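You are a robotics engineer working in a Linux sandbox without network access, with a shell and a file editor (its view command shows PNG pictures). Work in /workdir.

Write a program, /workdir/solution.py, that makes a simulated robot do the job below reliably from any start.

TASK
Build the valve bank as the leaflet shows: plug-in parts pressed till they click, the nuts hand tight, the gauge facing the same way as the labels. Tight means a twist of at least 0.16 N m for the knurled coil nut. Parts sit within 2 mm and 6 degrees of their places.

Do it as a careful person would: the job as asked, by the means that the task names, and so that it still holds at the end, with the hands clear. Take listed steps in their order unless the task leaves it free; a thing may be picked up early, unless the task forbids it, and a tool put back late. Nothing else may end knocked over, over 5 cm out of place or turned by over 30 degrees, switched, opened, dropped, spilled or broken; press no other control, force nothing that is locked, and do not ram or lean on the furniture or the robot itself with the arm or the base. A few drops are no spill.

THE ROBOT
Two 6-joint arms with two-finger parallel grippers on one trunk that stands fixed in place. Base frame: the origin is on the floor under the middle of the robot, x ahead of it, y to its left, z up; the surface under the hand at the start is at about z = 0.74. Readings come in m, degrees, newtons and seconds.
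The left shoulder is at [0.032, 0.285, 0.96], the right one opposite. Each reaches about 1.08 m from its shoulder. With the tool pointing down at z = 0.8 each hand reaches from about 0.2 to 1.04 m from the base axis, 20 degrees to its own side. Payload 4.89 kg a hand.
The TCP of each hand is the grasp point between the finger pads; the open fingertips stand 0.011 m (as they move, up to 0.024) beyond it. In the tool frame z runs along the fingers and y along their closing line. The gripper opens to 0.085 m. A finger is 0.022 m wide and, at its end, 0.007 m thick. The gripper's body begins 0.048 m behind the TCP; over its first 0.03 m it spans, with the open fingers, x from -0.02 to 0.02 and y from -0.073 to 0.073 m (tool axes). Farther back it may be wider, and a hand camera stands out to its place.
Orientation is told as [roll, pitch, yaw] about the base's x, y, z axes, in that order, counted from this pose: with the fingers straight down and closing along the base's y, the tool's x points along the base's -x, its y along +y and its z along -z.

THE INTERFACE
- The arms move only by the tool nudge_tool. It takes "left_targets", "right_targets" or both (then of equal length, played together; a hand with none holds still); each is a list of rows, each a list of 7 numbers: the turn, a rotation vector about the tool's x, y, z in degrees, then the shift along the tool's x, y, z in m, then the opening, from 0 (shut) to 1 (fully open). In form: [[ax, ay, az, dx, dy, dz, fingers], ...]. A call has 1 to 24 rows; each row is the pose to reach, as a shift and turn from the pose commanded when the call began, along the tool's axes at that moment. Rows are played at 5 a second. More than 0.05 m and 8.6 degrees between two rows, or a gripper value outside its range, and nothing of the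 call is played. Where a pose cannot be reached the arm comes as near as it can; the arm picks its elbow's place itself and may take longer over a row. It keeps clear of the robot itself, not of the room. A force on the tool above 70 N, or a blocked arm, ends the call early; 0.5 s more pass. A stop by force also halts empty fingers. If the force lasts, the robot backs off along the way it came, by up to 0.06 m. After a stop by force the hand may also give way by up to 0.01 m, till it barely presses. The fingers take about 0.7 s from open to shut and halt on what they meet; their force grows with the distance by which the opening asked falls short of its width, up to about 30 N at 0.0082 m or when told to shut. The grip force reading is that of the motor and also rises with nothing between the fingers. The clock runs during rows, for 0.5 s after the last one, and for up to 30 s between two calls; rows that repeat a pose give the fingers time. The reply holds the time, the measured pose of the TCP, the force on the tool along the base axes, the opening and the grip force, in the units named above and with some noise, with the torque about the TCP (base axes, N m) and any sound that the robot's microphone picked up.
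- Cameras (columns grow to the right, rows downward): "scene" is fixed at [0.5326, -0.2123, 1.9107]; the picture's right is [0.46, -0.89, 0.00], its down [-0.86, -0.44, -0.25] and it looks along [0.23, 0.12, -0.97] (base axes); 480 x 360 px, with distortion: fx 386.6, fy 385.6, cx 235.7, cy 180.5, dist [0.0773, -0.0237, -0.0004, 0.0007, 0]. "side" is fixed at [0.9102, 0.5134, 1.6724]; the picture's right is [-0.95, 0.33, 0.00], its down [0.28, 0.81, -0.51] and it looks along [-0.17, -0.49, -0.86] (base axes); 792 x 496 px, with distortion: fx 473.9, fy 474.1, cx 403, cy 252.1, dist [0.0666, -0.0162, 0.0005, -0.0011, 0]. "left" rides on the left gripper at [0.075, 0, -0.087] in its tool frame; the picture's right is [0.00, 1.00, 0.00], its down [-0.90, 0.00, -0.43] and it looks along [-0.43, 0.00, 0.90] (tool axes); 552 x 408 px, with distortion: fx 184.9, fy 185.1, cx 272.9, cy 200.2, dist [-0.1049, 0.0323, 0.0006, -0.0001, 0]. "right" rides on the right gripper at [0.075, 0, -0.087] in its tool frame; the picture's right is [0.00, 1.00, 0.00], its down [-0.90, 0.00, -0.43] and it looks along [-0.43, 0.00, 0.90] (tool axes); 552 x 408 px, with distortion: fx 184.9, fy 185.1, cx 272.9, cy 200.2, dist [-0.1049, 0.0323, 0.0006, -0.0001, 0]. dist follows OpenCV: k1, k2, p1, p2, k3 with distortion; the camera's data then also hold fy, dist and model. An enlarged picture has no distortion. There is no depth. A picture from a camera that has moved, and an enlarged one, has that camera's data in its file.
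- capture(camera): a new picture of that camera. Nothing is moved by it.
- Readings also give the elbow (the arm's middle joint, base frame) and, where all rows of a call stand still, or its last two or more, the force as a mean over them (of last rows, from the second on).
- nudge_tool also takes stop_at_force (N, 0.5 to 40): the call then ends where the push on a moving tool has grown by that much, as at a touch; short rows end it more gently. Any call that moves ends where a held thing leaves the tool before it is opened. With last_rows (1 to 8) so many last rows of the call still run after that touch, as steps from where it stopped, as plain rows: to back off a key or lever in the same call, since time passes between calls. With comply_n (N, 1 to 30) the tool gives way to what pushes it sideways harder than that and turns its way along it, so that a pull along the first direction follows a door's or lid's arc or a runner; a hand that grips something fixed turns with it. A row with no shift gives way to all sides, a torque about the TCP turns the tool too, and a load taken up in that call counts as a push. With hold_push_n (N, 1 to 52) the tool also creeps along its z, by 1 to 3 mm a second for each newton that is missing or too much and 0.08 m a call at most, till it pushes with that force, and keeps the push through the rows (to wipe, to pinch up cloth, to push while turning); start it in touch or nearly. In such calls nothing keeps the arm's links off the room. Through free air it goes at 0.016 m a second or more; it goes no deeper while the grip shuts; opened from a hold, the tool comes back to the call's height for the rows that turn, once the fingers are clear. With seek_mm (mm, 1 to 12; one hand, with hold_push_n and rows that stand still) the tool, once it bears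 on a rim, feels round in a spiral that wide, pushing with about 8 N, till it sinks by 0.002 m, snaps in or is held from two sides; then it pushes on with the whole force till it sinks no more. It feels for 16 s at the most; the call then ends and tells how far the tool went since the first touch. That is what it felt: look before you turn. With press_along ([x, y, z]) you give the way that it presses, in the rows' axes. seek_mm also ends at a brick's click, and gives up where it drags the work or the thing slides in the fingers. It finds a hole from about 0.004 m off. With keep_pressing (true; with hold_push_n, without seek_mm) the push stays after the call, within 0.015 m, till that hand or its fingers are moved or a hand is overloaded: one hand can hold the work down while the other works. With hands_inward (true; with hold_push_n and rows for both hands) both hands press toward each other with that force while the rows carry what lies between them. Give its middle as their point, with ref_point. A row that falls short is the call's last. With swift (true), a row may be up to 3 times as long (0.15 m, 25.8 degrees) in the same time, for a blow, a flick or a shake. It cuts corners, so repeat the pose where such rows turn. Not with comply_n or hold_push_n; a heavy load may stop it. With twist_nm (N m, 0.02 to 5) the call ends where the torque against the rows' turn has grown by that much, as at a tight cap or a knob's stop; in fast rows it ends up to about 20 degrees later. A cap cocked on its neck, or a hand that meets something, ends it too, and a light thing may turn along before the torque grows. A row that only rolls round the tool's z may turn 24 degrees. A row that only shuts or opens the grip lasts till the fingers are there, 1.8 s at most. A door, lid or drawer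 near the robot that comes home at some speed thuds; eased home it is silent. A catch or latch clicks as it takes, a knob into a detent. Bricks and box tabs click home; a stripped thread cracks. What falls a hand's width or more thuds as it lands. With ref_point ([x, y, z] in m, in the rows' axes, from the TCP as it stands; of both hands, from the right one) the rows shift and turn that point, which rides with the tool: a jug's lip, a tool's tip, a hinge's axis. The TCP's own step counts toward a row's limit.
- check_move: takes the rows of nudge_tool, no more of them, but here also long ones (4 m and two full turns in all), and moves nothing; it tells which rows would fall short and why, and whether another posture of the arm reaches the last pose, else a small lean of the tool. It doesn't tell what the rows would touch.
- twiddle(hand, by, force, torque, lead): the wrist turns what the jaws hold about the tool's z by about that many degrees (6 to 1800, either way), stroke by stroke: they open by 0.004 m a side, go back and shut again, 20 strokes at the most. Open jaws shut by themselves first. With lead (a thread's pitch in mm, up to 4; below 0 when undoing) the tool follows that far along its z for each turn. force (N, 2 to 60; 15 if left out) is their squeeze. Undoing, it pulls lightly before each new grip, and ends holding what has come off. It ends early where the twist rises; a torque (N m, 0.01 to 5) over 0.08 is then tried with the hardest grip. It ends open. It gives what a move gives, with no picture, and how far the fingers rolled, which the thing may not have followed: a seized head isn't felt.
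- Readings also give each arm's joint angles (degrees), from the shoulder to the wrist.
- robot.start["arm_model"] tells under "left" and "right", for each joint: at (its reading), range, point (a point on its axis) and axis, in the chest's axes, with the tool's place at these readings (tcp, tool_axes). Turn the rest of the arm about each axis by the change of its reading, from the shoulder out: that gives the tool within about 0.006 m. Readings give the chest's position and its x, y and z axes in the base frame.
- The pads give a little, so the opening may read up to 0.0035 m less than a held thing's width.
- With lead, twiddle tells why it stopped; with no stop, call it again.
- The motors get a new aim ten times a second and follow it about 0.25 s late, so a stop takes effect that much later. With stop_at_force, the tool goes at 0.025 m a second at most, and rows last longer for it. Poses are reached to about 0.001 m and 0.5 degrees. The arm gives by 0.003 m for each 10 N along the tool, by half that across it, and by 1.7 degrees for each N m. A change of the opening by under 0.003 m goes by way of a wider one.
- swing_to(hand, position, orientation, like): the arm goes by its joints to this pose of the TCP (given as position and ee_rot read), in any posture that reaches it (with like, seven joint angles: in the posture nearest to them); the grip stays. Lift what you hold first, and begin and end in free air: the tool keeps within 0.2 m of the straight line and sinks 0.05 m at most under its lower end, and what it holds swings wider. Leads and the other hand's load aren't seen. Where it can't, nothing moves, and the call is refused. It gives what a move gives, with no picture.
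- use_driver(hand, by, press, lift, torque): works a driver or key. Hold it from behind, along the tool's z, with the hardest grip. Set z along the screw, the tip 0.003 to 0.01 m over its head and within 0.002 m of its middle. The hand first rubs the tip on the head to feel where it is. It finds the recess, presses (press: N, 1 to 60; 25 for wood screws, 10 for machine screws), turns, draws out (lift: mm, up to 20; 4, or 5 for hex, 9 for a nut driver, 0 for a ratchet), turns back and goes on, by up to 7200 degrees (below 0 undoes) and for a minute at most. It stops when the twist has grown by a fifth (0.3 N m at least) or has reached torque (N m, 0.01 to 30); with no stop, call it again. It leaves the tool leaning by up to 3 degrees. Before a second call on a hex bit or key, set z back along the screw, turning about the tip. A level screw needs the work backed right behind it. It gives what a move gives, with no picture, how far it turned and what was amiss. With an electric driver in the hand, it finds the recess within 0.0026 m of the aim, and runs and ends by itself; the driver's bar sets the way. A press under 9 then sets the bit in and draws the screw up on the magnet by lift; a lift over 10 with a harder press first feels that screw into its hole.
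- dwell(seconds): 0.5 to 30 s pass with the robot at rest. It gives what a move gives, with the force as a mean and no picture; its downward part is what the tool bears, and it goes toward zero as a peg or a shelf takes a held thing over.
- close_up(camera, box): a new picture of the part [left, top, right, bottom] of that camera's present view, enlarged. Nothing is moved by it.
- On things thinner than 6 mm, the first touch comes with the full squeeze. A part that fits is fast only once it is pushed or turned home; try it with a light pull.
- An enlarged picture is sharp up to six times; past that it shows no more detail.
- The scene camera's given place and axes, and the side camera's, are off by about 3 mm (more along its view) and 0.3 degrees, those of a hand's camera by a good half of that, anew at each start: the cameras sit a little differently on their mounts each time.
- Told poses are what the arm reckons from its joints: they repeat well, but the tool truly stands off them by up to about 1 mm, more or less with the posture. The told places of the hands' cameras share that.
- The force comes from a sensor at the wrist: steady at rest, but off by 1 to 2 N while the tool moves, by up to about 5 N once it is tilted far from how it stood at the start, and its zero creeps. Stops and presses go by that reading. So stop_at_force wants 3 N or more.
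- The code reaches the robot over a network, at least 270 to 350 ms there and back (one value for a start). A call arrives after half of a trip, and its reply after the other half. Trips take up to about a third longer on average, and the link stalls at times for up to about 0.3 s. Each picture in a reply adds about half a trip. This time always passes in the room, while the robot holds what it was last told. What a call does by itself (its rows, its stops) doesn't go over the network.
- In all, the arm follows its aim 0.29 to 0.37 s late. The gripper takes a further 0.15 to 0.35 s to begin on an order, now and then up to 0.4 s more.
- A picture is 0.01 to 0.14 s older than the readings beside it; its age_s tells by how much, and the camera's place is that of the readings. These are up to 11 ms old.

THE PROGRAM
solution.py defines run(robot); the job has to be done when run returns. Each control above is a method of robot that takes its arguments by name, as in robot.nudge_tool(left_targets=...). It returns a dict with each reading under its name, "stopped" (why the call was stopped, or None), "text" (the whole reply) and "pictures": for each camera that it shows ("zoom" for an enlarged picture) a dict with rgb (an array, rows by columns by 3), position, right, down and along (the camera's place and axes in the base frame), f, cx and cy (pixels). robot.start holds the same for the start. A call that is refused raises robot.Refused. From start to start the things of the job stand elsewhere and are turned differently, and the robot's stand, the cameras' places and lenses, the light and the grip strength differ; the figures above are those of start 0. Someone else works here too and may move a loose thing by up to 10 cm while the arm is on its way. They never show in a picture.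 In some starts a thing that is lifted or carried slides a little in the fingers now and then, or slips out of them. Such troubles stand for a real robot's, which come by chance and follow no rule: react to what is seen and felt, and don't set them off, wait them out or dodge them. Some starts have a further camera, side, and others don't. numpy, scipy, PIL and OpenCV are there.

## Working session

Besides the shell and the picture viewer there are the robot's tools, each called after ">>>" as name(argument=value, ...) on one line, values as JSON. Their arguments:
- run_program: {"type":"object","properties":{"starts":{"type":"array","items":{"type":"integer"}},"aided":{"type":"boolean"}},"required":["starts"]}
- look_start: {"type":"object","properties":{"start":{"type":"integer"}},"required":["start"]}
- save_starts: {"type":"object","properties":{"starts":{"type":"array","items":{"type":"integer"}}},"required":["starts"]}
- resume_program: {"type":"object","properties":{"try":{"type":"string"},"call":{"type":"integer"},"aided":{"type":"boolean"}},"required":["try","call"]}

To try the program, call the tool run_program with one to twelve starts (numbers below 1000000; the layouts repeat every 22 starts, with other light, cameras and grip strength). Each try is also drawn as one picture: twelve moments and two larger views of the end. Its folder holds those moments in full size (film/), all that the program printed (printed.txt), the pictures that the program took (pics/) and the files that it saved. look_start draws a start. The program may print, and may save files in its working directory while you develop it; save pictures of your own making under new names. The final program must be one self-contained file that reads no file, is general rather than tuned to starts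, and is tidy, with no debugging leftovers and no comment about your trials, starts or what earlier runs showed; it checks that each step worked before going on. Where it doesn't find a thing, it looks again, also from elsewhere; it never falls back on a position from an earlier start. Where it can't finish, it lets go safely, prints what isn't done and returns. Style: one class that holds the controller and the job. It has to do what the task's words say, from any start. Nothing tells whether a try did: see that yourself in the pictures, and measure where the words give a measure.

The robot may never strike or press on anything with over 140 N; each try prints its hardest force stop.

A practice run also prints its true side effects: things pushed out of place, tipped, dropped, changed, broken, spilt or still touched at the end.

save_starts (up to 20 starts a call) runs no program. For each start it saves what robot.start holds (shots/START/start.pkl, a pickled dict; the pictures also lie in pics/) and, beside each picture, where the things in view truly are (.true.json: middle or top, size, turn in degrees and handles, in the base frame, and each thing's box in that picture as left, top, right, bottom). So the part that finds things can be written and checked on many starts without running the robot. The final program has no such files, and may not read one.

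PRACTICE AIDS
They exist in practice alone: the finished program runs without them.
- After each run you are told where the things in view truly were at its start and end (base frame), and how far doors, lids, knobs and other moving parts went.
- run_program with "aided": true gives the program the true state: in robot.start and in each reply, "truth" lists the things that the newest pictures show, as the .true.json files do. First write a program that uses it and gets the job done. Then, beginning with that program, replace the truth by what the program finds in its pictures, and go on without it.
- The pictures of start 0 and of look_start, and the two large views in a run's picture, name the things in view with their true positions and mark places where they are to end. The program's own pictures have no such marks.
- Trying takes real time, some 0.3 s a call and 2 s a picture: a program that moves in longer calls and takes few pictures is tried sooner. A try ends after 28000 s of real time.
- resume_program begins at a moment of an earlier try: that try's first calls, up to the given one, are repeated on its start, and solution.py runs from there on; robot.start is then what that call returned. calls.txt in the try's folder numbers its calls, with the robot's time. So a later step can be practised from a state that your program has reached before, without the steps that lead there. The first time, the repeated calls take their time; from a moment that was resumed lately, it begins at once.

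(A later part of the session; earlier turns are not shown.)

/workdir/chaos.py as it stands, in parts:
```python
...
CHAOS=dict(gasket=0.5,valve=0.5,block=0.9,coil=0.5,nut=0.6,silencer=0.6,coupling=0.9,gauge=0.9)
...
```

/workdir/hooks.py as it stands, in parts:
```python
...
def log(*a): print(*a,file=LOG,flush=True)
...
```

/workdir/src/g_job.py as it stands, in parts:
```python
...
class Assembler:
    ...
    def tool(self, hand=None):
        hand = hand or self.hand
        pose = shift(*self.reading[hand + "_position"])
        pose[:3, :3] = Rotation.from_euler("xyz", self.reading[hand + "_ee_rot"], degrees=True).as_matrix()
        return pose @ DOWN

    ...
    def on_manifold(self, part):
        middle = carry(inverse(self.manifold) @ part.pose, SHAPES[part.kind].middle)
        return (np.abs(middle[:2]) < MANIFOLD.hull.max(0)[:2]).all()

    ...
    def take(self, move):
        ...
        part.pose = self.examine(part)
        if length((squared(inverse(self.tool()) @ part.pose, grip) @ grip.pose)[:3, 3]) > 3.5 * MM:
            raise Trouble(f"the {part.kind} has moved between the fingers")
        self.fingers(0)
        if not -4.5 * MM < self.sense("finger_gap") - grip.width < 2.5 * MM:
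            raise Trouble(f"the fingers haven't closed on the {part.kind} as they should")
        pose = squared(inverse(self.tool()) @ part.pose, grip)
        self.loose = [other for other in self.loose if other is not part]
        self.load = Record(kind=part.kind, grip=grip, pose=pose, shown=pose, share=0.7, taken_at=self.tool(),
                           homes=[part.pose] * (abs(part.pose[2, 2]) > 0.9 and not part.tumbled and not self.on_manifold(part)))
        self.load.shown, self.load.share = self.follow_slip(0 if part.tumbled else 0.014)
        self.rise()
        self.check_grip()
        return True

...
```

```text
    try: old(s,step)
         ~~~^^^^^^^^
  File "solution.py", line 1848, in <lambda>
    old=getattr(Assembler,name); setattr(Assembler,name,lambda s,*a,**k:f(old,s,*a,**k)); return f
                                                                        ~^^^^^^^^^^^^^^
  File "solution.py", line 1926, in _
    log('STEP %d'%(step+1),STEPS[step][0],'#%d real %.0fs'%(DEV.calls,time.time()-DEV.t0)); return old(s,step)
                                                                                                   ~~~^^^^^^^^
  File "solution.py", line 1809, in complete
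    self.advance(step)
    ~~~~~~~~~~~~^^^^^^
  File "solution.py", line 1775, in advance
    elif self.take(move):
         ~~~~~~~~~^^^^^^
  File "solution.py", line 1848, in <lambda>
    old=getattr(Assembler,name); setattr(Assembler,name,lambda s,*a,**k:f(old,s,*a,**k)); return f
                                                                        ~^^^^^^^^^^^^^^
  File "solution.py", line 1887, in _
    return old(s,m)
  File "solution.py", line 1484, in take
    homes=[part.pose] * (abs(part.pose[2, 2]) > 0.9 and not part.tumbled and not self.on_manifold(part)))
          ~~~~~~~~~~~~^~~~~~~~~~~~~~~~~~~~~~~~~~~~~~~~~~~~~~~~~~~~~~~~~~~~~~~~~~~~~~~~~~~~~~~~~~~~~~~~~~
TypeError: can't multiply sequence by non-int of type 'numpy.bool'

start 28: the program crashed; ended at 605 s after 266 calls; force stops 0; side effects: vb valve1 is still touched; picture: runs/018_start28/film.png
truly, at the start (base frame, m): valve gasket middle [0.735, -0.072, 0.758], turned -93.0 degrees; valve gasket middle [0.733, -0.128, 0.758], turned -93.0 degrees; valve gasket middle [0.73, -0.184, 0.758], turned -93.0 degrees; valve gasket middle [0.728, -0.24, 0.758], turned -93.0 degrees; solenoid coil middle [0.824, 0.396, 0.755], turned 150.0 degrees; solenoid coil middle [0.687, 0.025, 0.755], turned -139.0 degrees; solenoid coil middle [0.657, -0.147, 0.755], turned 75.0 degrees; plug-in valve middle [0.803, 0.115, 0.773], turned 159.0 degrees; plug-in valve middle [1.018, 0.115, 0.773], turned -114.0 degrees; plug-in valve middle [0.715, 0.286, 0.773], turned -158.0 degrees; knurled coil nut middle [0.807, 0.192, 0.746], turned -25.0 degrees; knurled coil nut middle [0.776, 0.257, 0.746], turned 68.0 degrees; knurled coil nut middle [0.914, 0.319, 0.746], turned -77.0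 degrees; blanking block middle [1.012, -0.192, 0.748], turned -120.0 degrees; manifold gauge middle [1.109, -0.487, 0.751], turned -26.0 degrees; supply coupling middle [1.048, -0.452, 0.758], turned -155.0 degrees
truly, at the end (base frame, m): valve gasket middle [0.9, -0.208, 0.77], turned -90.0 degrees; valve gasket middle [0.9, -0.149, 0.77], turned -90.0 degrees; valve gasket middle [0.9, -0.092, 0.77], turned -90.0 degrees; valve gasket middle [0.9, -0.034, 0.77], turned -90.0 degrees; solenoid coil middle [0.824, 0.396, 0.755], turned 150.0 degrees; solenoid coil middle [0.687, 0.025, 0.755], turned -139.0 degrees; solenoid coil middle [0.657, -0.147, 0.755], turned 75.0 degrees; plug-in valve middle [0.899, -0.034, 0.805], turned 90.0 degrees; plug-in valve middle [0.985, -0.114, 0.755], turned -108.0 degrees; plug-in valve middle [0.715, 0.286, 0.773], turned -158.0 degrees; knurled coil nut middle [0.807, 0.192, 0.746], turned -25.0 degrees; knurled coil nut middle [0.776, 0.257, 0.746], turned 68.0 degrees; knurled coil nut middle [0.914, 0.319, 0.746], turned -77.0 degrees; blanking block middle [1.012, -0.192, 0.748], turned -120.0 degrees; manifold gauge middle [1.109, -0.487, 0.751], turned -26.0 degrees; supply coupling middle [1.048, -0.452, 0.758], turned -155.0 degrees
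Step 4, gasket: the gasket has slipped out of the fingers
Step 4, gasket: the gasket has slipped so that the hand has no room
Step 5, red valve: the red valve has slipped out of the fingers
Step 6, blue valve: the blue valve has slipped out of the fingers
Traceback (most recent call last):
  File "solution.py", line 1834, in run
    Assembler(robot).run()
    ~~~~~~~~~~~~~~~~~~~~^^
  File "solution.py", line 1823, in run
    self.complete(step)
    ~~~~~~~~~~~~~^^^^^^
  File "solution.py", line 1848, in <lambda>
    old=getattr(Assembler,name); setattr(Assembler,name,lambda s,*a,**k:f(old,s,*a,**k)); return f
                                                                        ~^^^^^^^^^^^^^^
  File "solution.py", line 1956, in _
    try: old(s,step)
         ~~~^^^^^^^^
  File "solution.py", line 1848, in <lambda>
    old=getattr(Assembler,name); setattr(Assembler,name,lambda s,*a,**k:f(old,s,*a,**k)); return f
                                                                        ~^^^^^^^^^^^^^^
  File "solution.py", line 1926, in _
    log('STEP %d'%(step+1),STEPS[step][0],'#%d real %.0fs'%(DEV.calls,time.time()-DEV.t0)); return old(s,step)
                                                                                                   ~~~^^^^^^^^
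  File "solution.py", line 1809, in complete
    self.advance(step)
    ~~~~~~~~~~~~^^^^^^
  File "solution.py", line 1767, in advance
    if self.shift_aside(hemmed):
       ~~~~~~~~~~~~~~~~^^^^^^^^
  File "solution.py", line 1736, in shift_aside
    if move and self.take(move):
                ~~~~~~~~~^^^^^^
  File "solution.py", line 1848, in <lambda>
    old=getattr(Assembler,name); setattr(Assembler,name,lambda s,*a,**k:f(old,s,*a,**k)); return f
                                                                        ~^^^^^^^^^^^^^^
  File "solution.py", line 1887, in _
    return old(s,m)
  File "solution.py", line 1484, in take
    homes=[part.pose] * (abs(part.pose[2, 2]) > 0.9 and not part.tumbled and not self.on_manifold(part)))
          ~~~~~~~~~~~~^~~~~~~~~~~~~~~~~~~~~~~~~~~~~~~~~~~~~~~~~~~~~~~~~~~~~~~~~~~~~~~~~~~~~~~~~~~~~~~~~~
TypeError: can't multiply sequence by non-int of type 'numpy.bool'

start 29: the program crashed; ended at 1749 s after 813 calls; force stops 0; side effects: vb supply is still touched; picture: runs/018_start29/film.png
truly, at the start (base frame, m): valve gasket middle [0.657, -0.024, 0.758], turned -93.0 degrees; valve gasket middle [0.654, -0.08, 0.758], turned -93.0 degrees; valve gasket middle [0.652, -0.136, 0.758], turned -93.0 degrees; valve gasket middle [0.649, -0.192, 0.758], turned -93.0 degrees; solenoid coil middle [0.658, 0.038, 0.755], turned 179.0 degrees; solenoid coil middle [0.847, 0.235, 0.755], turned 43.0 degrees; solenoid coil middle [0.767, 0.017, 0.755], turned 171.0 degrees; plug-in valve middle [0.899, 0.132, 0.773], turned 129.0 degrees; plug-in valve middle [0.772, 0.34, 0.773], turned 102.0 degrees; plug-in valve middle [0.653, 0.212, 0.773], turned 165.0 degrees; knurled coil nut middle [0.724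, 0.158, 0.746], turned 174.0 degrees; knurled coil nut middle [0.652, 0.124, 0.746], turned -74.0 degrees; knurled coil nut middle [0.732, -0.259, 0.746], turned -164.0 degrees; blanking block middle [0.742, -0.561, 0.748], turned -73.0 degrees; manifold gauge middle [0.7, -0.374, 0.751], turned 127.0 degrees; supply coupling middle [0.927, -0.217, 0.758], turned 35.0 degrees
truly, at the end (base frame, m): valve gasket middle [0.848, -0.257, 0.77], turned -90.0 degrees; valve gasket middle [0.849, -0.2, 0.77], turned -90.0 degrees; valve gasket middle [0.85, -0.142, 0.769], turned -90.0 degrees; valve gasket middle [0.85, -0.084, 0.77], turned -90.0 degrees; solenoid coil middle [0.849, -0.141, 0.812], turned 89.0 degrees; solenoid coil middle [0.848, -0.199, 0.812], turned -13.0 degrees; solenoid coil middle [0.849, -0.084, 0.812], turned -173.0 degrees; plug-in valve middle [0.85, -0.083, 0.804], turned 89.0 degrees; plug-in valve middle [0.849, -0.141, 0.804], turned 90.0 degrees; plug-in valve middle [0.848, -0.2, 0.805], turned 90.0 degrees; knurled coil nut middle [0.848, -0.2, 0.84], turned 97.0 degrees; knurled coil nut middle [0.85, -0.141, 0.833], turned 101.0 degrees; knurled coil nut middle [0.85, -0.083, 0.833], turned -167.0 degrees; blanking block middle [0.848, -0.257, 0.779], turned 90.0 degrees; manifold gauge middle [0.7, -0.374, 0.751], turned 127.0 degrees; supply coupling middle [0.762, -0.045, 0.748], turned 105.0 degrees
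anking block has slipped out of the fingers
Step 8, blanking block: the blanking block has slipped so that the hand has no room
Step 9, coil: the coil has slipped out of the fingers
Step 10, coil: the coil has slipped out of the fingers
Step 13, nut: the nut has slipped out of the fingers
Step 15, silencer: the silencer has slipped out of the fingers
Step 17, coupling: the coupling isn't where it was
Step 17, coupling: the coupling has slipped out of the fingers
Traceback (most recent call last):
  File "solution.py", line 1834, in run
    Assembler(robot).run()
    ~~~~~~~~~~~~~~~~~~~~^^
  File "solution.py", line 1823, in run
    self.complete(step)
    ~~~~~~~~~~~~~^^^^^^
  File "solution.py", line 1848, in <lambda>
    old=getattr(Assembler,name); setattr(Assembler,name,lambda s,*a,**k:f(old,s,*a,**k)); return f
                                                                        ~^^^^^^^^^^^^^^
  File "solution.py", line 1956, in _
    try: old(s,step)
         ~~~^^^^^^^^
  File "solution.py", line 1848, in <lambda>
    old=getattr(Assembler,name); setattr(Assembler,name,lambda s,*a,**k:f(old,s,*a,**k)); return f
                                                                        ~^^^^^^^^^^^^^^
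  File "solution.py", line 1926, in _
    log('STEP %d'%(step+1),STEPS[step][0],'#%d real %.0fs'%(DEV.calls,time.time()-DEV.t0)); return old(s,step)
                                                                                                   ~~~^^^^^^^^
  File "solution.py", line 1809, in complete
    self.advance(step)
    ~~~~~~~~~~~~^^^^^^
  File "solution.py", line 1775, in advance
    elif self.take(move):
         ~~~~~~~~~^^^^^^
  File "solution.py", line 1848, in <lambda>
    old=getattr(Assembler,name); setattr(Assembler,name,lambda s,*a,**k:f(old,s,*a,**k)); return f
                                                                        ~^^^^^^^^^^^^^^
  File "solution.py", line 1887, in _
    return old(s,m)
  File "solution.py", line 1484, in take
    homes=[part.pose] * (abs(part.pose[2, 2]) > 0.9 and not part.tumbled and not self.on_manifold(part)))
          ~~~~~~~~~~~~^~~~~~~~~~~~~~~~~~~~~~~~~~~~~~~~~~~~~~~~~~~~~~~~~~~~~~~~~~~~~~~~~~~~~~~~~~~~~~~~~~
TypeError: can't multiply sequence by non-int of type 'numpy.bool'

start 32: the program crashed; ended at 681 s after 327 calls; force stops 0; side effects: vb valve2 is still touched; picture: runs/018_start32/film.png
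truly, at the start (base frame, m): valve gasket middle [0.676, -0.21, 0.758], turned -86.0 degrees; valve gasket middle [0.68, -0.266, 0.758], turned -86.0 degrees; valve gasket middle [0.683, -0.322, 0.758], turned -86.0 degrees; valve gasket middle [0.687, -0.378, 0.758], turned -86.0 degrees; solenoid coil middle [0.767, 0.151, 0.755], turned 21.0 degrees; solenoid coil middle [0.674, 0.041, 0.755], turned -2.0 degrees; solenoid coil middle [0.704, -0.101, 0.755], turned 53.0 degrees; plug-in valve middle [0.96, 0.139, 0.773], turned -9.0 degrees; plug-in valve middle [0.989, 0.012, 0.773], turned 50.0 degrees; plug-in valve middle [0.829, 0.047, 0.773], turned 140.0 degrees; knurled coil nut middle [0.76, 0.211, 0.746], turned -96.0 degrees; knurled coil nut middle [0.637, 0.091, 0.746], turned -146.0 degrees; knurled coil nut middle [0.631, -0.013, 0.746], turned -26.0 degrees; blanking block middle [0.681, -0.528, 0.748], turned -1.0 degrees; manifold gauge middle [0.944, -0.36, 0.751], turned -128.0 degrees; supply coupling middle [0.959, -0.444, 0.758], turned -124.0 degrees
truly, at the end (base frame, m): valve gasket middle [0.851, -0.249, 0.77], turned -90.0 degrees; valve gasket middle [0.85, -0.133, 0.77], turned -90.0 degrees; valve gasket middle [0.85, -0.191, 0.77], turned -89.0 degrees; valve gasket middle [0.85, -0.307, 0.77], turned 90.0 degrees; solenoid coil middle [0.767, 0.151, 0.755], turned 21.0 degrees; solenoid coil middle [0.674, 0.041, 0.755], turned -2.0 degrees; solenoid coil middle [0.704, -0.101, 0.755], turned 53.0 degrees; plug-in valve middle [0.85, -0.134, 0.804], turned -90.0 degrees; plug-in valve middle [0.85, -0.191, 0.804], turned 90.0 degrees; plug-in valve middle [0.815, 0.041, 0.755], turned -171.0 degrees; knurled coil nut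 middle [0.76, 0.211, 0.746], turned -96.0 degrees; knurled coil nut middle [0.637, 0.091, 0.746], turned -146.0 degrees; knurled coil nut middle [0.631, -0.013, 0.746], turned -26.0 degrees; blanking block middle [0.681, -0.528, 0.748], turned -1.0 degrees; manifold gauge middle [0.944, -0.36, 0.751], turned -128.0 degrees; supply coupling middle [0.959, -0.444, 0.758], turned -124.0 degrees
Step 2, gasket: the gasket has slipped out of the fingers
Step 4, gasket: the gasket has slipped out of the fingers
Step 5, red valve: the red valve has slipped out of the fingers
Step 5, red valve: the red valve has slipped out of the fingers
Step 7, green valve: the green valve has slipped out of the fingers
Traceback (most recent call last):
  File "solution.py", line 1834, in run
    Assembler(robot).run()
    ~~~~~~~~~~~~~~~~~~~~^^
  File "solution.py", line 1823, in run
    self.complete(step)
    ~~~~~~~~~~~~~^^^^^^
  File "solution.py", line 1848, in <lambda>
    old=getattr(Assembler,name); setattr(Assembler,name,lambda s,*a,**k:f(old,s,*a,**k)); return f
                                                                        ~^^^^^^^^^^^^^^
  File "solution.py", line 1956, in _
    try: old(s,step)
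         ~~~^^^^^^^^
  File "solution.py", line 1848, in <lambda>
    old=getattr(Assembler,name); setattr(Assembler,name,lambda s,*a,**k:f(old,s,*a,**k)); return f
                                                                        ~^^^^^^^^^^^^^^
  File "solution.py", line 1926, in _
    log('STEP %d'%(step+1),STEPS[step][0],'#%d real %.0fs'%(DEV.calls,time.time()-DEV.t0)); return old(s,step)
                                                                                                   ~~~^^^^^^^^
  File "solution.py", line 1809, in complete
    self.advance(step)
    ~~~~~~~~~~~~^^^^^^
  File "solution.py", line 1775, in advance
    elif self.take(move):
         ~~~~~~~~~^^^^^^
  File "solution.py", line 1848, in <lambda>
    old=getattr(Assembler,name); setattr(Assembler,name,lambda s,*a,**k:f(old,s,*a,**k)); return f
                                                                        ~^^^^^^^^^^^^^^
  File "solution.py", line 1887, in _
    return old(s,m)
  File "solution.py", line 1484, in take
    homes=[part.pose] * (abs(part.pose[2, 2]) > 0.9 and not part.tumbled and not self.on_manifold(part)))
          ~~~~~~~~~~~~^~~~~~~~~~~~~~~~~~~~~~~~~~~~~~~~~~~~~~~~~~~~~~~~~~~~~~~~~~~~~~~~~~~~~~~~~~~~~~~~~~
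TypeError: can't multiply sequence by non-int of type 'numpy.bool'

start 34: the program crashed; ended at 333 s after 150 calls; force stops 0; side effects: vb rest is still touched; vb gasket0 is still touched; picture: runs/018_start34/film.png
truly, at the start (base frame, m): valve gasket middle [0.711, -0.101, 0.758], turned -92.0 degrees; valve gasket middle [0.709, -0.157, 0.758], turned -92.0 degrees; valve gasket middle [0.708, -0.213, 0.758], turned -92.0 degrees; valve gasket middle [0.706, -0.269, 0.758], turned -92.0 degrees; solenoid coil middle [0.647, 0.292, 0.755], turned -109.0 degrees; solenoid coil middle [0.953, -0.105, 0.755], turned 69.0 degrees; solenoid coil middle [0.67, 0.011, 0.755], turned -5.0 degrees; plug-in valve middle [0.989, 0.029, 0.773], turned 79.0 degrees; plug-in valve middle [0.767, 0.328, 0.773], turned 142.0 degrees; plug-in valve middle [1.055, 0.179, 0.773], turned -78.0 degrees; knurled coil nut middle [0.746, -0.04, 0.746], turned -83.0 degrees; knurled coil nut middle [0.63, -0.266, 0.746], turned 143.0 degrees; knurled coil nut middle [0.701, 0.097, 0.746], turned 164.0 degrees; blanking block middle [0.661, -0.539, 0.748], turned -1.0 degrees; manifold gauge middle [0.776, -0.64, 0.751], turned 77.0 degrees; supply coupling middle [0.744, -0.332, 0.758], turned -150.0 degrees
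truly, at the end (base frame, m): valve gasket middle [0.712, -0.085, 0.755], turned -91.0 degrees; valve gasket middle [0.85, -0.199, 0.77], turned -90.0 degrees; valve gasket middle [0.85, -0.141, 0.77], turned -90.0 degrees; valve gasket middle [0.85, -0.083, 0.77], turned -90.0 degrees; solenoid coil middle [0.647, 0.292, 0.755], turned -109.0 degrees; solenoid coil middle [0.953, -0.105, 0.755], turned 69.0 degrees; solenoid coil middle [0.67, 0.011, 0.755], turned -5.0 degrees; plug-in valve middle [0.989, 0.029, 0.773], turned 79.0 degrees; plug-in valve middle [0.767, 0.328, 0.773], turned 142.0 degrees; plug-in valve middle [1.055, 0.179, 0.773], turned -78.0 degrees; knurled coil nut middle [0.746, -0.04, 0.746], turned -83.0 degrees; knurled coil nut middle [0.63, -0.266, 0.746], turned 143.0 degrees; knurled coil nut middle [0.701, 0.097, 0.746], turned 164.0 degrees; blanking block middle [0.661, -0.539, 0.748], turned -1.0 degrees; manifold gauge middle [0.776, -0.64, 0.751], turned 77.0 degrees; supply coupling middle [0.744, -0.332, 0.758], turned -150.0 degrees
Step 1, gasket: the gasket has slipped out of the fingers
Traceback (most recent call last):
  File "solution.py", line 1834, in run
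    Assembler(robot).run()
    ~~~~~~~~~~~~~~~~~~~~^^
  File "solution.py", line 1823, in run
    self.complete(step)
    ~~~~~~~~~~~~~^^^^^^
  File "solution.py", line 1848, in <lambda>
    old=getattr(Assembler,name); setattr(Assembler,name,lambda s,*a,**k:f(old,s,*a,**k)); return f
                                                                        ~^^^^^^^^^^^^^^
  File "solution.py", line 1956, in _
    try: old(s,step)
         ~~~^^^^^^^^
  File "solution.py", line 1848, in <lambda>
    old=getattr(Assembler,name); setattr(Assembler,name,lambda s,*a,**k:f(old,s,*a,**k)); return f
                                                                        ~^^^^^^^^^^^^^^
  File "solution.py", line 1926, in _
    log('STEP %d'%(step+1),STEPS[step][0],'#%d real %.0fs'%(DEV.calls,time.time()-DEV.t0)); return old(s,step)
                                                                                                   ~~~^^^^^^^^
  File "solution.py", line 1809, in complete
    self.advance(step)
    ~~~~~~~~~~~~^^^^^^
  File "solution.py", line 1775, in advance
    elif self.take(move):
         ~~~~~~~~~^^^^^^
  File "solution.py", line 1848, in <lambda>
    old=getattr(Assembler,name); setattr(Assembler,name,lambda s,*a,**k:f(old,s,*a,**k)); return f
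                                                                        ~^^^^^^^^^^^^^^
  File "solution.py", line 1887, in _
    return old(s,m)
  File "solution.py", line 1484, in take
    homes=[part.pose] * (abs(part.pose[2, 2]) > 0.9 and not part.tumbled and not self.on_manifold(part)))
          ~~~~~~~~~~~~^~~~~~~~~~~~~~~~~~~~~~~~~~~~~~~~~~~~~~~~~~~~~~~~~~~~~~~~~~~~~~~~~~~~~~~~~~~~~~~~~~
TypeError: can't multiply sequence by non-int of type 'numpy.bool'

start 38: the program ran to its end; ended at 241 s after 99 calls; force stops 0; side effects: none; picture: runs/018_start38/film.png
truly, at the start (base frame, m): valve gasket middle [0.672, -0.085, 0.758], turned -73.0 degrees; valve gasket middle [0.689, -0.138, 0.758], turned -73.0 degrees; valve gasket middle [0.706, -0.192, 0.758], turned -73.0 degrees; valve gasket middle [0.722, -0.245, 0.758], turned -73.0 degrees; solenoid coil middle [0.682, 0.071, 0.755], turned 90.0 degrees; solenoid coil middle [0.632, 0.161, 0.755], turned -91.0 degrees; solenoid coil middle [0.759, 0.123, 0.755], turned 90.0 degrees; plug-in valve middle [0.752, 0.238, 0.773], turned -123.0 degrees; plug-in valve middle [0.987, 0.158, 0.773], turned 82.0 degrees; plug-in valve middle [0.971, 0.038, 0.773], turned -23.0 degrees; knurled coil nut middle [0.769, -0.016, 0.746], turned -154.0 degrees; knurled coil nut middle [1.071, 0.12, 0.746], turned 15.0 degrees; knurled coil nut middle [0.636, 0.271, 0.746], turned 157.0 degrees; blanking block middle [1.08, -0.479, 0.748], turned -67.0 degrees; manifold gauge middle [0.971, -0.368, 0.751], turned -19.0 degrees; supply coupling middle [0.946, -0.177, 0.758], turned -135.0 degrees
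truly, at the end (base frame, m): valve gasket middle [0.802, -0.085, 0.765], turned -90.0 degrees; valve gasket middle [0.75, -0.03, 0.741], turned -70.0 degrees; valve gasket middle [0.706, -0.192, 0.758], turned -73.0 degrees; valve gasket middle [0.722, -0.245, 0.758], turned -73.0 degrees; solenoid coil middle [0.682, 0.071, 0.755], turned 90.0 degrees; solenoid coil middle [0.632, 0.161, 0.755], turned -91.0 degrees; solenoid coil middle [0.759, 0.123, 0.755], turned 90.0 degrees; plug-in valve middle [0.752, 0.238, 0.773], turned -123.0 degrees; plug-in valve middle [0.987, 0.158, 0.773], turned 82.0 degrees; plug-in valve middle [0.971, 0.038, 0.773], turned -23.0 degrees; knurled coil nut middle [0.749, 0.05, 0.746], turned -153.0 degrees; knurled coil nut middle [1.071, 0.12, 0.746], turned 15.0 degrees; knurled coil nut middle [0.636, 0.271, 0.746], turned 157.0 degrees; blanking block middle [1.08, -0.479, 0.748], turned -67.0 degrees; manifold gauge middle [0.971, -0.368, 0.751], turned -19.0 degrees; supply coupling middle [0.946, -0.177, 0.758], turned -135.0 degrees
Step 1, gasket: the gasket has slipped out of the fingers
SKIP 1 no room
Stopped: no room
Not done: gasket, gasket, gasket, gasket, red valve, blue valve, green valve, blanking block, coil, coil, coil, nut, nut, nut, silencer, silencer, coupling, gauge

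start 42: the program crashed; ended at 217 s after 78 calls; force stops 0; side effects: vb gasket3 is still touched; picture: runs/018_start42/film.png
truly, at the start (base frame, m): valve gasket middle [0.671, 0.011, 0.758], turned -89.0 degrees; valve gasket middle [0.673, -0.045, 0.758], turned -89.0 degrees; valve gasket middle [0.674, -0.101, 0.758], turned -89.0 degrees; valve gasket middle [0.675, -0.157, 0.758], turned -89.0 degrees; solenoid coil middle [0.7, 0.116, 0.755], turned -116.0 degrees; solenoid coil middle [0.749, -0.019, 0.755], turned -124.0 degrees; solenoid coil middle [0.822, 0.106, 0.755], turned 84.0 degrees; plug-in valve middle [0.876, 0.242, 0.773], turned 131.0 degrees; plug-in valve middle [0.984, 0.017, 0.773], turned -26.0 degrees; plug-in valve middle [0.643, 0.267, 0.773], turned 8.0 degrees; knurled coil nut middle [1.033, 0.241, 0.746], turned -130.0 degrees; knurled coil nut middle [0.61, 0.139, 0.746], turned -110.0 degrees; knurled coil nut middle [0.706, 0.209, 0.746], turned -55.0 degrees; blanking block middle [0.657, -0.318, 0.748], turned -53.0 degrees; manifold gauge middle [0.981, -0.252, 0.751], turned -124.0 degrees; supply coupling middle [0.963, -0.364, 0.758], turned 153.0 degrees
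truly, at the end (base frame, m): valve gasket middle [0.671, 0.011, 0.758], turned -89.0 degrees; valve gasket middle [0.673, -0.045, 0.758], turned -89.0 degrees; valve gasket middle [0.674, -0.101, 0.758], turned -89.0 degrees; valve gasket middle [0.85, -0.038, 0.778], turned -90.0 degrees; solenoid coil middle [0.7, 0.116, 0.755], turned -116.0 degrees; solenoid coil middle [0.749, -0.019, 0.755], turned -124.0 degrees; solenoid coil middle [0.822, 0.106, 0.755], turned 84.0 degrees; plug-in valve middle [0.876, 0.242, 0.773], turned 131.0 degrees; plug-in valve middle [0.984, 0.017, 0.773], turned -26.0 degrees; plug-in valve middle [0.643, 0.267, 0.773], turned 8.0 degrees; knurled coil nut middle [1.033, 0.241, 0.746], turned -130.0 degrees; knurled coil nut middle [0.61, 0.139, 0.746], turned -110.0 degrees; knurled coil nut middle [0.706, 0.209, 0.746], turned -55.0 degrees; blanking block middle [0.657, -0.318, 0.748], turned -53.0 degrees; manifold gauge middle [0.981, -0.252, 0.751], turned -124.0 degrees; supply coupling middle [0.963, -0.364, 0.758], turned 153.0 degrees
Step 1, gasket: the gasket has slipped out of the fingers
Step 1, gasket: no hand has room there
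Traceback (most recent call last):
  File "solution.py", line 1834, in run
    Assembler(robot).run()
    ~~~~~~~~~~~~~~~~~~~~^^
  File "solution.py", line 1823, in run
    self.complete(step)
    ~~~~~~~~~~~~~^^^^^^
  File "solution.py", line 1848, in <lambda>
    old=getattr(Assembler,name); setattr(Assembler,name,lambda s,*a,**k:f(old,s,*a,**k)); return f
                                                                        ~^^^^^^^^^^^^^^
  File "solution.py", line 1956, in _
    try: old(s,step)
         ~~~^^^^^^^^
  File "solution.py", line 1848, in <lambda>
    old=getattr(Assembler,name); setattr(Assembler,name,lambda s,*a,**k:f(old,s,*a,**k)); return f
                                                                        ~^^^^^^^^^^^^^^
  File "solution.py", line 1926, in _
    log('STEP %d'%(step+1),STEPS[step][0],'#%d real %.0fs'%(DEV.calls,time.time()-DEV.t0)); return old(s,step)
                                                                                                   ~~~^^^^^^^^
  File "solution.py", line 1809, in complete
    self.advance(step)
    ~~~~~~~~~~~~^^^^^^
  File "solution.py", line 1775, in advance
    elif self.take(move):
         ~~~~~~~~~^^^^^^
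  File "solution.py", line 1848, in <lambda>
    old=getattr(Assembler,name); setattr(Assembler,name,lambda s,*a,**k:f(old,s,*a,**k)); return f
                                                                        ~^^^^^^^^^^^^^^
  File "solution.py", line 1887, in _
    return old(s,m)
  File "solution.py", line 1484, in take
    homes=[part.pose] * (abs(part.pose[2, 2]) > 0.9 and not part.tumbled and not self.on_manifold(part)))
          ~~~~~~~~~~~~^~~~~~~~~~~~~~~~~~~~~~~~~~~~~~~~~~~~~~~~~~~~~~~~~~~~~~~~~~~~~~~~~~~~~~~~~~~~~~~~~~
TypeError: can't multiply sequence by non-int of type 'numpy.bool'

start 47: the program crashed; ended at 590 s after 291 calls; force stops 0; side effects: vb valve2 is still touched; picture: runs/018_start47/film.png
truly, at the start (base frame, m): valve gasket middle [0.751, -0.046, 0.758], turned -82.0 degrees; valve gasket middle [0.759, -0.101, 0.758], turned -82.0 degrees; valve gasket middle [0.766, -0.157, 0.758], turned -82.0 degrees; valve gasket middle [0.774, -0.212, 0.758], turned -82.0 degrees; solenoid coil middle [0.788, 0.225, 0.755], turned -2.0 degrees; solenoid coil middle [0.902, 0.269, 0.755], turned -74.0 degrees; solenoid coil middle [0.817, 0.106, 0.755], turned 101.0 degrees; plug-in valve middle [1.021, -0.107, 0.773], turned 168.0 degrees; plug-in valve middle [0.676, 0.327, 0.773], turned -4.0 degrees; plug-in valve middle [1.003, 0.139, 0.773], turned -92.0 degrees; knurled coil nut middle [0.98, 0.34, 0.746], turned 178.0 degrees; knurled coil nut middle [0.699, 0.105, 0.746], turned -45.0 degrees; knurled coil nut middle [0.673, 0.033, 0.746], turned 13.0 degrees; blanking block middle [0.746, -0.429, 0.748], turned -92.0 degrees; manifold gauge middle [0.714, -0.406, 0.757], turned -139.0 degrees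; supply coupling middle [0.783, -0.485, 0.758], turned 47.0 degrees
truly, at the end (base frame, m): valve gasket middle [0.9, -0.208, 0.77], turned -90.0 degrees; valve gasket middle [0.9, -0.091, 0.769], turned -90.0 degrees; valve gasket middle [0.9, -0.034, 0.769], turned -90.0 degrees; valve gasket middle [0.9, -0.15, 0.77], turned -90.0 degrees; solenoid coil middle [0.788, 0.225, 0.755], turned -2.0 degrees; solenoid coil middle [0.902, 0.269, 0.755], turned -74.0 degrees; solenoid coil middle [0.817, 0.106, 0.755], turned 101.0 degrees; plug-in valve middle [0.9, -0.033, 0.804], turned 90.0 degrees; plug-in valve middle [0.9, -0.091, 0.804], turned -90.0 degrees; plug-in valve middle [0.998, -0.116, 0.755], turned 59.0 degrees; knurled coil nut middle [0.98, 0.34, 0.746], turned 178.0 degrees; knurled coil nut middle [0.694, 0.094, 0.746], turned -44.0 degrees; knurled coil nut middle [0.673, 0.033, 0.746], turned 13.0 degrees; blanking block middle [0.746, -0.429, 0.748], turned -92.0 degrees; manifold gauge middle [0.714, -0.406, 0.757], turned -139.0 degrees; supply coupling middle [0.783, -0.485, 0.758], turned 47.0 degrees
Step 3, gasket: the gasket has slipped out of the fingers
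Step 6, blue valve: the blue valve has slipped out of the fingers
Step 7, green valve: the green valve has slipped out of the fingers
Step 7, green valve: the green valve has slipped out of the fingers
Traceback (most recent call last):
  File "solution.py", line 1834, in run
    Assembler(robot).run()
    ~~~~~~~~~~~~~~~~~~~~^^
  File "solution.py", line 1823, in run
    self.complete(step)
    ~~~~~~~~~~~~~^^^^^^
  File "solution.py", line 1848, in <lambda>
    old=getattr(Assembler,name); setattr(Assembler,name,lambda s,*a,**k:f(old,s,*a,**k)); return f
                                                                        ~^^^^^^^^^^^^^^
  File "solution.py", line 1956, in _
    try: old(s,step)
         ~~~^^^^^^^^
  File "solution.py", line 1848, in <lambda>
    old=getattr(Assembler,name); setattr(Assembler,name,lambda s,*a,**k:f(old,s,*a,**k)); return f
                                                                        ~^^^^^^^^^^^^^^
  File "solution.py", line 1926, in _
    log('STEP %d'%(step+1),STEPS[step][0],'#%d real %.0fs'%(DEV.calls,time.time()-DEV.t0)); return old(s,step)
                                                                                                   ~~~^^^^^^^^
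  File "solution.py", line 1809, in complete
    self.advance(step)
    ~~~~~~~~~~~~^^^^^^
  File "solution.py", line 1775, in advance
    elif self.take(move):
         ~~~~~~~~~^^^^^^
  File "solution.py", line 1848, in <lambda>
    old=getattr(Assembler,name); setattr(Assembler,name,lambda s,*a,**k:f(old,s,*a,**k)); return f
                                                                        ~^^^^^^^^^^^^^^
  File "solution.py", line 1887, in _
    return old(s,m)
  File "solution.py", line 1484, in take
    homes=[part.pose] * (abs(part.pose[2, 2]) > 0.9 and not part.tumbled and not self.on_manifold(part)))
          ~~~~~~~~~~~~^~~~~~~~~~~~~~~~~~~~~~~~~~~~~~~~~~~~~~~~~~~~~~~~~~~~~~~~~~~~~~~~~~~~~~~~~~~~~~~~~~
TypeError: can't multiply sequence by non-int of type 'numpy.bool'
```

```bash
cd /workdir && python3 - <<'EOF'
s=open('src/g_job.py').read()
a='''        self.load = Record(kind=part.kind, grip=grip, pose=pose, shown=pose, share=0.7, taken_at=self.tool(),
                           homes=[part.pose] * (abs(part.pose[2, 2]) > 0.9 and not part.tumbled and not self.on_manifold(part)))
'''
assert a in s
s=s.replace(a,'''        lay_well = abs(part.pose[2, 2]) > 0.9 and not part.tumbled and not self.on_manifold(part)
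        self.load = Record(kind=part.kind, grip=grip, pose=pose, shown=pose, share=0.7, taken_at=self.tool(),
                           homes=[part.pose] if lay_well else [])
''')
open('src/g_job.py','w').write(s)
EOF
cat > ev.sh <<'EOF'
#!/bin/sh
# ev.sh run : events after drops
for r in "$@"; do echo "== $r"; grep -v '^ ' runs/$r/log.txt | awk '/^STEP/{on=0} /^(CHAOS|TROUBLE|ROOM)/{on=1} on' | grep -v '^WITHDRAW\|^HEIGHT\|slipped out of the fingers' | sed "s/ low: \[.*\] missing \[\]//; s/ low: .* missing/ missing/; s/  */ /g; s/\[ /[/g; s/ after//; s/\.0\([], ]\)/\1/g; s/'//g; s/\] -> .*\] \(seat\|stop\)/] \1/; s/ views / v /" | cut -c1-210; done
EOF
chmod +x ev.sh; ./ev.sh $(cd runs; ls -d 018*)
```

```text
== 018_start23
CHAOS #41 gasket 7 11
SEARCH #59 6 v 90s new: [gasket [-27, 55, 1] up[0, 0, 1] m0.80]
TAKE #59 gasket right [873. -65.6 768. ] seat tilt 6>6 w32 gc2.4 slack 6 6 cost 3.93 1
CHAOS #88 gasket 4 9
SEARCH #106 6 v 207s new: [gasketT [-56, 13, 10] up[0.28, 0.13, 0.95] m0.60]
TAKE #106 gasket right [737.6 -91.7 757. ] seat tilt 6>6 w32 gc0 slack 5 6 cost 1.64 1
CHAOS #156 gasket 3 8
SEARCH #174 6 v 66s new: [gasket [-32, -30, 1] up[0, 0, 1] m0.48]
TAKE #174 gasket right [868.6 -150.4 768. ] seat tilt 0>0 w32 gc2.1 slack 6 6 cost 3.55 1
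SLIP (0.014,) gasket [-1. 0.4 -4.7] [0.1 -22. -0.4]
TROUBLE #183 Step 4, gasket: there is no free way
FAST False
SEARCH #205 6 v 11s new: [gasket [-110, 149, -27] up[0, 0, 1] m0.85]
TAKE #205 gasket right [790. 28.9 740. ] seat tilt 0>0 w32 gc1.5 slack 6 6 cost 3.13 1
SLIP () gasket [0.7 0. 0.1] [-0. -1.8 -0. ]
CHAOS #240 red valve 7 15
SEARCH #256 6 v 56s new: [red valveT [101, 86, -14] up[0.95, -0.3, 0.01] m0.58]
TAKE #256 red valveT left [969.7 -24.4 753.6] stop tilt 37>37 w72 gc2.1 slack 3.5 6 cost 5.97 1
== 018_start24
CHAOS #78 gasket 6 10
SEARCH #96 6 v 217s new: [nut [57, 342, -22] up[0, 0, 1] m0.92, gasketT [-48, 1, -3] up[-0.89, -0.01, 0.45] m0.58]
TAKE #96 gasket right [701.1 10.5 757. ] seat tilt 0>0 w32 gc0 slack 5 6 cost 1.62 1
SLIP () gasket [0.5 0. 0.2] [-0.1 -1.8 0.1]
TROUBLE #120 Step 4, gasket: the gasket has moved between the fingers
SEARCH #134 5 v 124s new: [gasket [-34, 1, -27] up[0, 0, 1] m0.53]
ROOM #134 gasket
TAKE #134 red valve left [817. 9.1 740. ] stop tilt 0>0 w30 gc0 slack 3.5 6 cost 1.67 1
CHAOS #146 red valve 5 12
SEARCH #164 6 v 93s new: [coil [-107, 281, -13] up[0, 0, 1] m0.83, nut [56, 338, -22] up[0, 0, 1] m0.82, red valve [-104, 201, 5] up[0, 0, 1] m0.77, gasketT [-48, 1, -4] up[0.9, -0.03, -0.44] m0.54]
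TAKE #164 gasketT right [853.3 -119.3 763.8] seat tilt 44>20 w32 gc3.1 slack 5 6 cost 5.92 1
TROUBLE #174 Step 4, gasket: the gasket has moved between the fingers
SEARCH #188 5 v 11s new: [nut [57, 341, -22] up[0, 0, 1] m0.94, coil [-108, 284, -13] up[0, 0, 1] m0.63]
TAKE #188 gasketT right [853.5 -119.1 764.7] seat tilt 57>6 w32 gc2.4 slack 3.5 6 cost 5.26 1
== 018_start26
CHAOS #44 gasket 6 11
SEARCH #62 6 v 222s new: [gasketT [-36, 33, 5] up[-0.37, 0.02, 0.93] m0.79]
TAKE #62 gasketT right [814.8 -137.3 771.4] seat tilt 16>6 w32 gc0.6 slack 5 6 cost 2.27 1
SLIP (0,) gasket [0.8 -0.3 -0.4] [-0. -1.2 -0.2]
CHAOS #110 gasket 4 8
SEARCH #128 6 v 187s new: [gasketT [-52, -19, -7] up[-0.75, 0, 0.66] m0.59]
TAKE #128 gasket right [712.8 -107. 757. ] seat tilt 0>0 w32 gc0 slack 5 6 cost 1.60 1
== 018_start28
CHAOS #99 gasket 7 10
SEARCH #117 6 v 303s new: [gauge [211, -368, -17] up[0.39, 0.92, 0] m0.84, gasketT [-7, -77, 8] up[0.01, 0.47, 0.88] m0.68]
TAKE #117 gasketT right [894.1 -199.4 774.5] seat tilt 28>0 w54 gc0.8 slack 2 6 cost 3.92 1
TAKE #120 gasketT right [893.2 -199.3 773.6] seat tilt 24>0 w54 gc0.8 slack 2 6 cost 3.50 1
SLIP (0,) gasket [-2.1 0.2 0.4] [-0.4 3.9 0.4]
SLIP () gasket [3.1 -0. -2.2] [-0.2 8.3 0.2]
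TROUBLE #129 Step 4, gasket: the gasket has slipped so that the hand has no room
FAST False
SEARCH #151 6 v 62s new: [gasket [-110, 130, -27] up[0, 0, 1] m0.82, gauge [213, -370, -17] up[0.37, 0.93, 0] m0.81]
TAKE #151 gasket right [791.4 8.6 740. ] seat tilt 0>0 w32 gc1.5 slack 6 6 cost 2.96 1
SLIP () gasket [0.5 0. 0.4] [-0. -2.2 0. ]
CHAOS #183 red valve 11 14
SEARCH #202 6 v 111s new: [red valveT [-5, 85, 44] up[-0, 0, 1] m0.60]
TAKE #202 red valveT left [895.8 -36.1 778.4] seat tilt 20>20 w30 gc0 slack 6 6 cost 1.42 1
SLIP (0,) red valve [0. -0.2 -0.2] [-0.2 -0.1 0. ]
CHAOS #240 blue valve 8 13
SEARCH #256 6 v 77s new: [gauge [210, -371, -17] up[0.39, 0.92, 0] m0.86, coupling [148, -337, -10] up[0, 0, 1] m0.67, blue valveT [84, 7, -12] up[1, -0.04, 0.02] m0.45]
TAKE #256 blue valveT right [951.6 -112.9 755. ] stop tilt 13>12 w72 gc1.5 slack 5 6 cost 3.36 1
== 018_start29
CHAOS #115 red valve 7 10
SEARCH #134 6 v 355s new: [red valveT [3, 114, 34] up[0, 0.13, 0.99] m0.61]
TAKE #134 red valveT right [852.9 -61.5 769.2] seat tilt 9>6 w30 gc0 slack 6 6 cost 1.16 1
SLIP (0,) red valve [0.1 -0.1 0.1] [-0. -0.2 -0. ]
SLIP () red valve [0.2 0. 0.6] [-0. -1.5 0. ]
CHAOS #173 blue valve 2 19
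SEARCH #187 5 v 6s new: [blue valve [-75, 510, 5] up[0, 0, 1] m0.74]
TAKE #187 blue valve left [774. 339.5 740. ] seat tilt 28>28 w30 gc0 slack 6 5 cost 1.87 1
CHAOS #266 blanking block 14 26
SEARCH #284 6 v 43s new: [blanking block [-42, -212, -20] up[0, 0, 1] m0.71]
TAKE #284 blanking block right [808.2 -382.9 740. ] seat tilt 28>28 w30 gc0 slack 6 3.5 cost 2.47 1
SLIP (0.014,) blanking block [-6.2 0. -2.5] [-0. 15.5 0. ]
SLIP () blanking block [-0. -0. -1.1] [-0. -0.6 0. ]
TROUBLE #296 Step 8, blanking block: the blanking block has slipped so that the hand has no room
FAST False
SEARCH #326 6 v 28s new: [blanking block [-112, 219, -20] up[0, 0, 1] m0.70] missing [silencer]
SEARCH #350 10 v 21s new: [silencer [204, -235, -7] up[0, 0, 1] m0.72]
TAKE #350 blanking block left [737.3 48.3 740. ] stop tilt 0>0 w30 gc0 slack 6 6 cost 2.44 2
TAKE #365 blanking block right [720.4 80.1 740. ] seat tilt 0>0 w52 gc0 slack 6 5 cost 1.40 1
SLIP () blanking block [0.4 0. 2.8] [-0. 2. 0.]
CHAOS #398 coil 0 11
SEARCH #414 5 v 10s new: [coil [-153, 274, -13] up[0, 0, 1] m0.80, silencer [264, -308, -20] up[-0.74, 0.68, 0] m0.37] missing [coupling]
SEARCH #440 10 v 13s new: [silencer [204, -235, -7] up[0, 0, 1] m0.73, coupling [77, -47, -10] up[0, 0, 1] m0.64]
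TAKE #440 coil right [767.6 16.3 740. ] seat tilt 0>0 w32 gc0 slack 6 6 cost 1.11 1
CHAOS #466 coil 6 12
SEARCH #485 6 v 17s new: [coil [-93, 128, -13] up[0, 0, 1] m0.81]
TAKE #485 coil right [756.7 -42.6 740. ] seat tilt 0>0 w32 gc0 slack 6 6 cost 1.12 1
CHAOS #629 nut 6 14
SEARCH #647 6 v 16s new: [nut [-173, 241, -22] up[0, 0, 1] m0.70, silencer [253, -299, -20] up[-0.72, 0.69, 0] m0.31]
TAKE #647 nut right [677.2 70.2 740. ] seat tilt 0>0 w26 gc0 slack 6 6 cost 1.11 1
SLIP () nut [3.5 -0. 0.1] [-0. 2. 0.]
CHAOS #697 silencer 1 7
SEARCH #713 5 v 3s new: [silencer [206, -236, -7] up[0, 0, 1] m0.85, silencer [-80, -153, -7] up[0, 0, 1] m0.64]
TAKE #713 silencer right [770.1 -323.9 740. ] seat tilt 0>0 w15 gc0 slack 6 6 cost 1.12 1
TROUBLE #767 Step 17, coupling: the coupling isnt where it was
SEARCH #780 5 v 3s new: []
TAKE #780 coupling right [926.9 -217.4 740. ] seat tilt 6>6 w15 gc0 slack 6 6 cost 1.19 1
CHAOS #788 coupling 10 14
SEARCH #806 6 v 2s new: [coupling [-88, 125, -20] up[0.96, 0.27, 0] m0.88]
TAKE #806 coupling right [744.7 -51. 748.1] stop tilt 0>0 w15 gc0.6 slack 6 6 cost 5.63 2
== 018_start32
CHAOS #59 gasket 2 9
SEARCH #75 5 v 133s new: [coil [-83, 373, -13] up[0, 0, 1] m0.92, coil [-176, 262, -13] up[0, 0, 1] m0.91, nut [-214, 312, -22] up[0, 0, 1] m0.85, gasket [-175, 12, -10] up[0, 0, 1] m0.81, silencer [124, -364, 
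TAKE #75 gasket right [684. -322.2 757. ] seat tilt 0>0 w32 gc0 slack 5 6 cost 1.25 1
CHAOS #118 gasket 3 9
SEARCH #136 6 v 53s new: [gasket [-80, -89, -27] up[0, 0, 1] m0.81, blue valve [139, 234, 5] up[0, 0, 1] m0.69]
TAKE #136 gasket right [770.8 -309.7 740. ] seat tilt 0>0 w32 gc1.5 slack 6 6 cost 2.96 1
SEARCH #182 5 v 12s new: [red valve [103, 362, 5] up[0, 0, 1] m0.74, blue valve [135, 229, 5] up[0, 0, 1] m0.71]
TAKE #182 red valve left [954. 141.2 740. ] seat tilt 28>28 w10 gc1 slack 6 6 cost 2.73 1
CHAOS #191 red valve 1 13
SEARCH #205 5 v 11s new: [green valve [-27, 265, 5] up[0, 0, 1] m0.77, red valve [116, 347, 5] up[0, 0, 1] m0.67]
TAKE #205 red valve left [967.4 125.9 740. ] seat tilt 28>28 w30 gc0 slack 6 6 cost 1.89 1
SLIP (0.014,) red valve [0.6 -1.9 -1.3] [-0. 1.5 -0.4]
SLIP () red valve [-1. -0.4 1.8] [0.1 -0.8 0.1]
FAST False
CHAOS #302 green valve 5 14
SEARCH #318 6 v 63s new: [nut [-90, 431, -22] up[0, 0, 1] m0.73, green valve [-33, 262, -13] up[0.24, 0.97, 0] m0.69]
TAKE #318 green valve left [810.1 8.3 755. ] stop tilt 45>45 w72 gc1 slack 6 6 cost 5.31 2
TAKE #322 green valve left [808.2 12.9 755. ] stop tilt 45>45 w72 gc1 slack 6 6 cost 5.11 2
== 018_start34
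CHAOS #43 gasket 0 8
SEARCH #59 5 v 231s new: [nut [-149, 270, -22] up[0, 0, 1] m0.77, coil [104, 63, -13] up[0, 0, 1] m0.72, nut [-104, 131, -22] up[0, 0, 1] m0.60, gasketT [-140, 85, -14] up[0, 0.39, 0.92] m0.62] missing [silence
SEARCH #83 10 v 195s new: [nut [-150, 265, -22] up[0, 0, 1] m0.59, silencer [239, -343, -7] up[0, 0, 1] m0.57, nutT [-106, 129, -16] up[-0.09, -0.35, 0.93] m0.58, gasketT [-141, 84, -11] up[0.02, 0.4, 0.92] m0.
TAKE #83 gasket right [706.8 -268.1 757. ] seat tilt 0>0 w32 gc0 slack 3.5 6 cost 1.55 1
== 018_start38
CHAOS #43 gasket 5 9
SEARCH #61 6 v 117s new: [gasket [-33, 85, -27] up[0, 0, 1] m0.57]
ROOM #61 gasket
TAKE #61 nut left [768.6 -16.2 740. ] stop tilt 0>0 w26 gc0 slack 6 6 cost 1.11 1
ROOM #78 gasket
TAKE #78 gasket right [688.5 -138.5 757. ] stop tilt 0>0 w32 gc1.5 slack 6 6 cost 3.62 1
TROUBLE #95 SKIP 1 no room
TROUBLE #95 Stopped: no room
TROUBLE #99 Not done: gasket, gasket, gasket, gasket, red valve, blue valve, green valve, blanking block, coil, coil, coil, nut, nut, nut, silencer, silencer, coupling, gauge
== 018_start42
CHAOS #42 gasket 7 10
SEARCH #61 6 v 280s new: [gasket [1, 85, 1] up[0, 0, 1] m0.37]
TROUBLE #61 Step 1, gasket: no hand has room there
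SEARCH #71 5 v 158s new: [gasketT [0, 84, 7] up[-0.02, -0.51, 0.86] m0.60]
TAKE #71 gasketT right [849.6 -36.9 774. ] seat tilt 31>0 w54 gc0.8 slack 5 5 cost 2.75 1
== 018_start47
CHAOS #77 gasket 2 8
SEARCH #95 6 v 354s new: [gasket [-115, -90, -10] up[0, 0, 1] m0.84]
TAKE #95 gasket right [785.5 -211.2 757. ] seat tilt 0>0 w32 gc0 slack 5 6 cost 1.61 1
CHAOS #175 blue valve 6 19
SEARCH #193 6 v 12s new: [silencer [196, -235, -7] up[0, 0, 1] m0.84, blue valve [-186, 280, 5] up[0, 0, 1] m0.71, nut [-206, 214, -22] up[0, 0, 1] m0.57]
TAKE #193 blue valve right [714.3 159.1 740. ] seat tilt 12>12 w30 gc0 slack 6 3.5 cost 1.69 1
SEARCH #250 5 v 11s new: [green valve [104, 258, 5] up[0, 0, 1] m0.75]
TAKE #250 green valve left [1004.6 137.1 740. ] seat tilt 36>36 w30 gc0 slack 6 6 cost 2.71 1
CHAOS #259 green valve 9 15
SEARCH #282 6 v 8s new: [silencer [195, -224, -7] up[0, 0, 1] m0.87, green valve [98, 5, -13] up[-0.34, -0.94, 0] m0.67]
TAKE #282 green valve right [1009.6 -84. 755. ] seat tilt 36>54 w10 gc1 slack 6 6 cost 4.49 1
```

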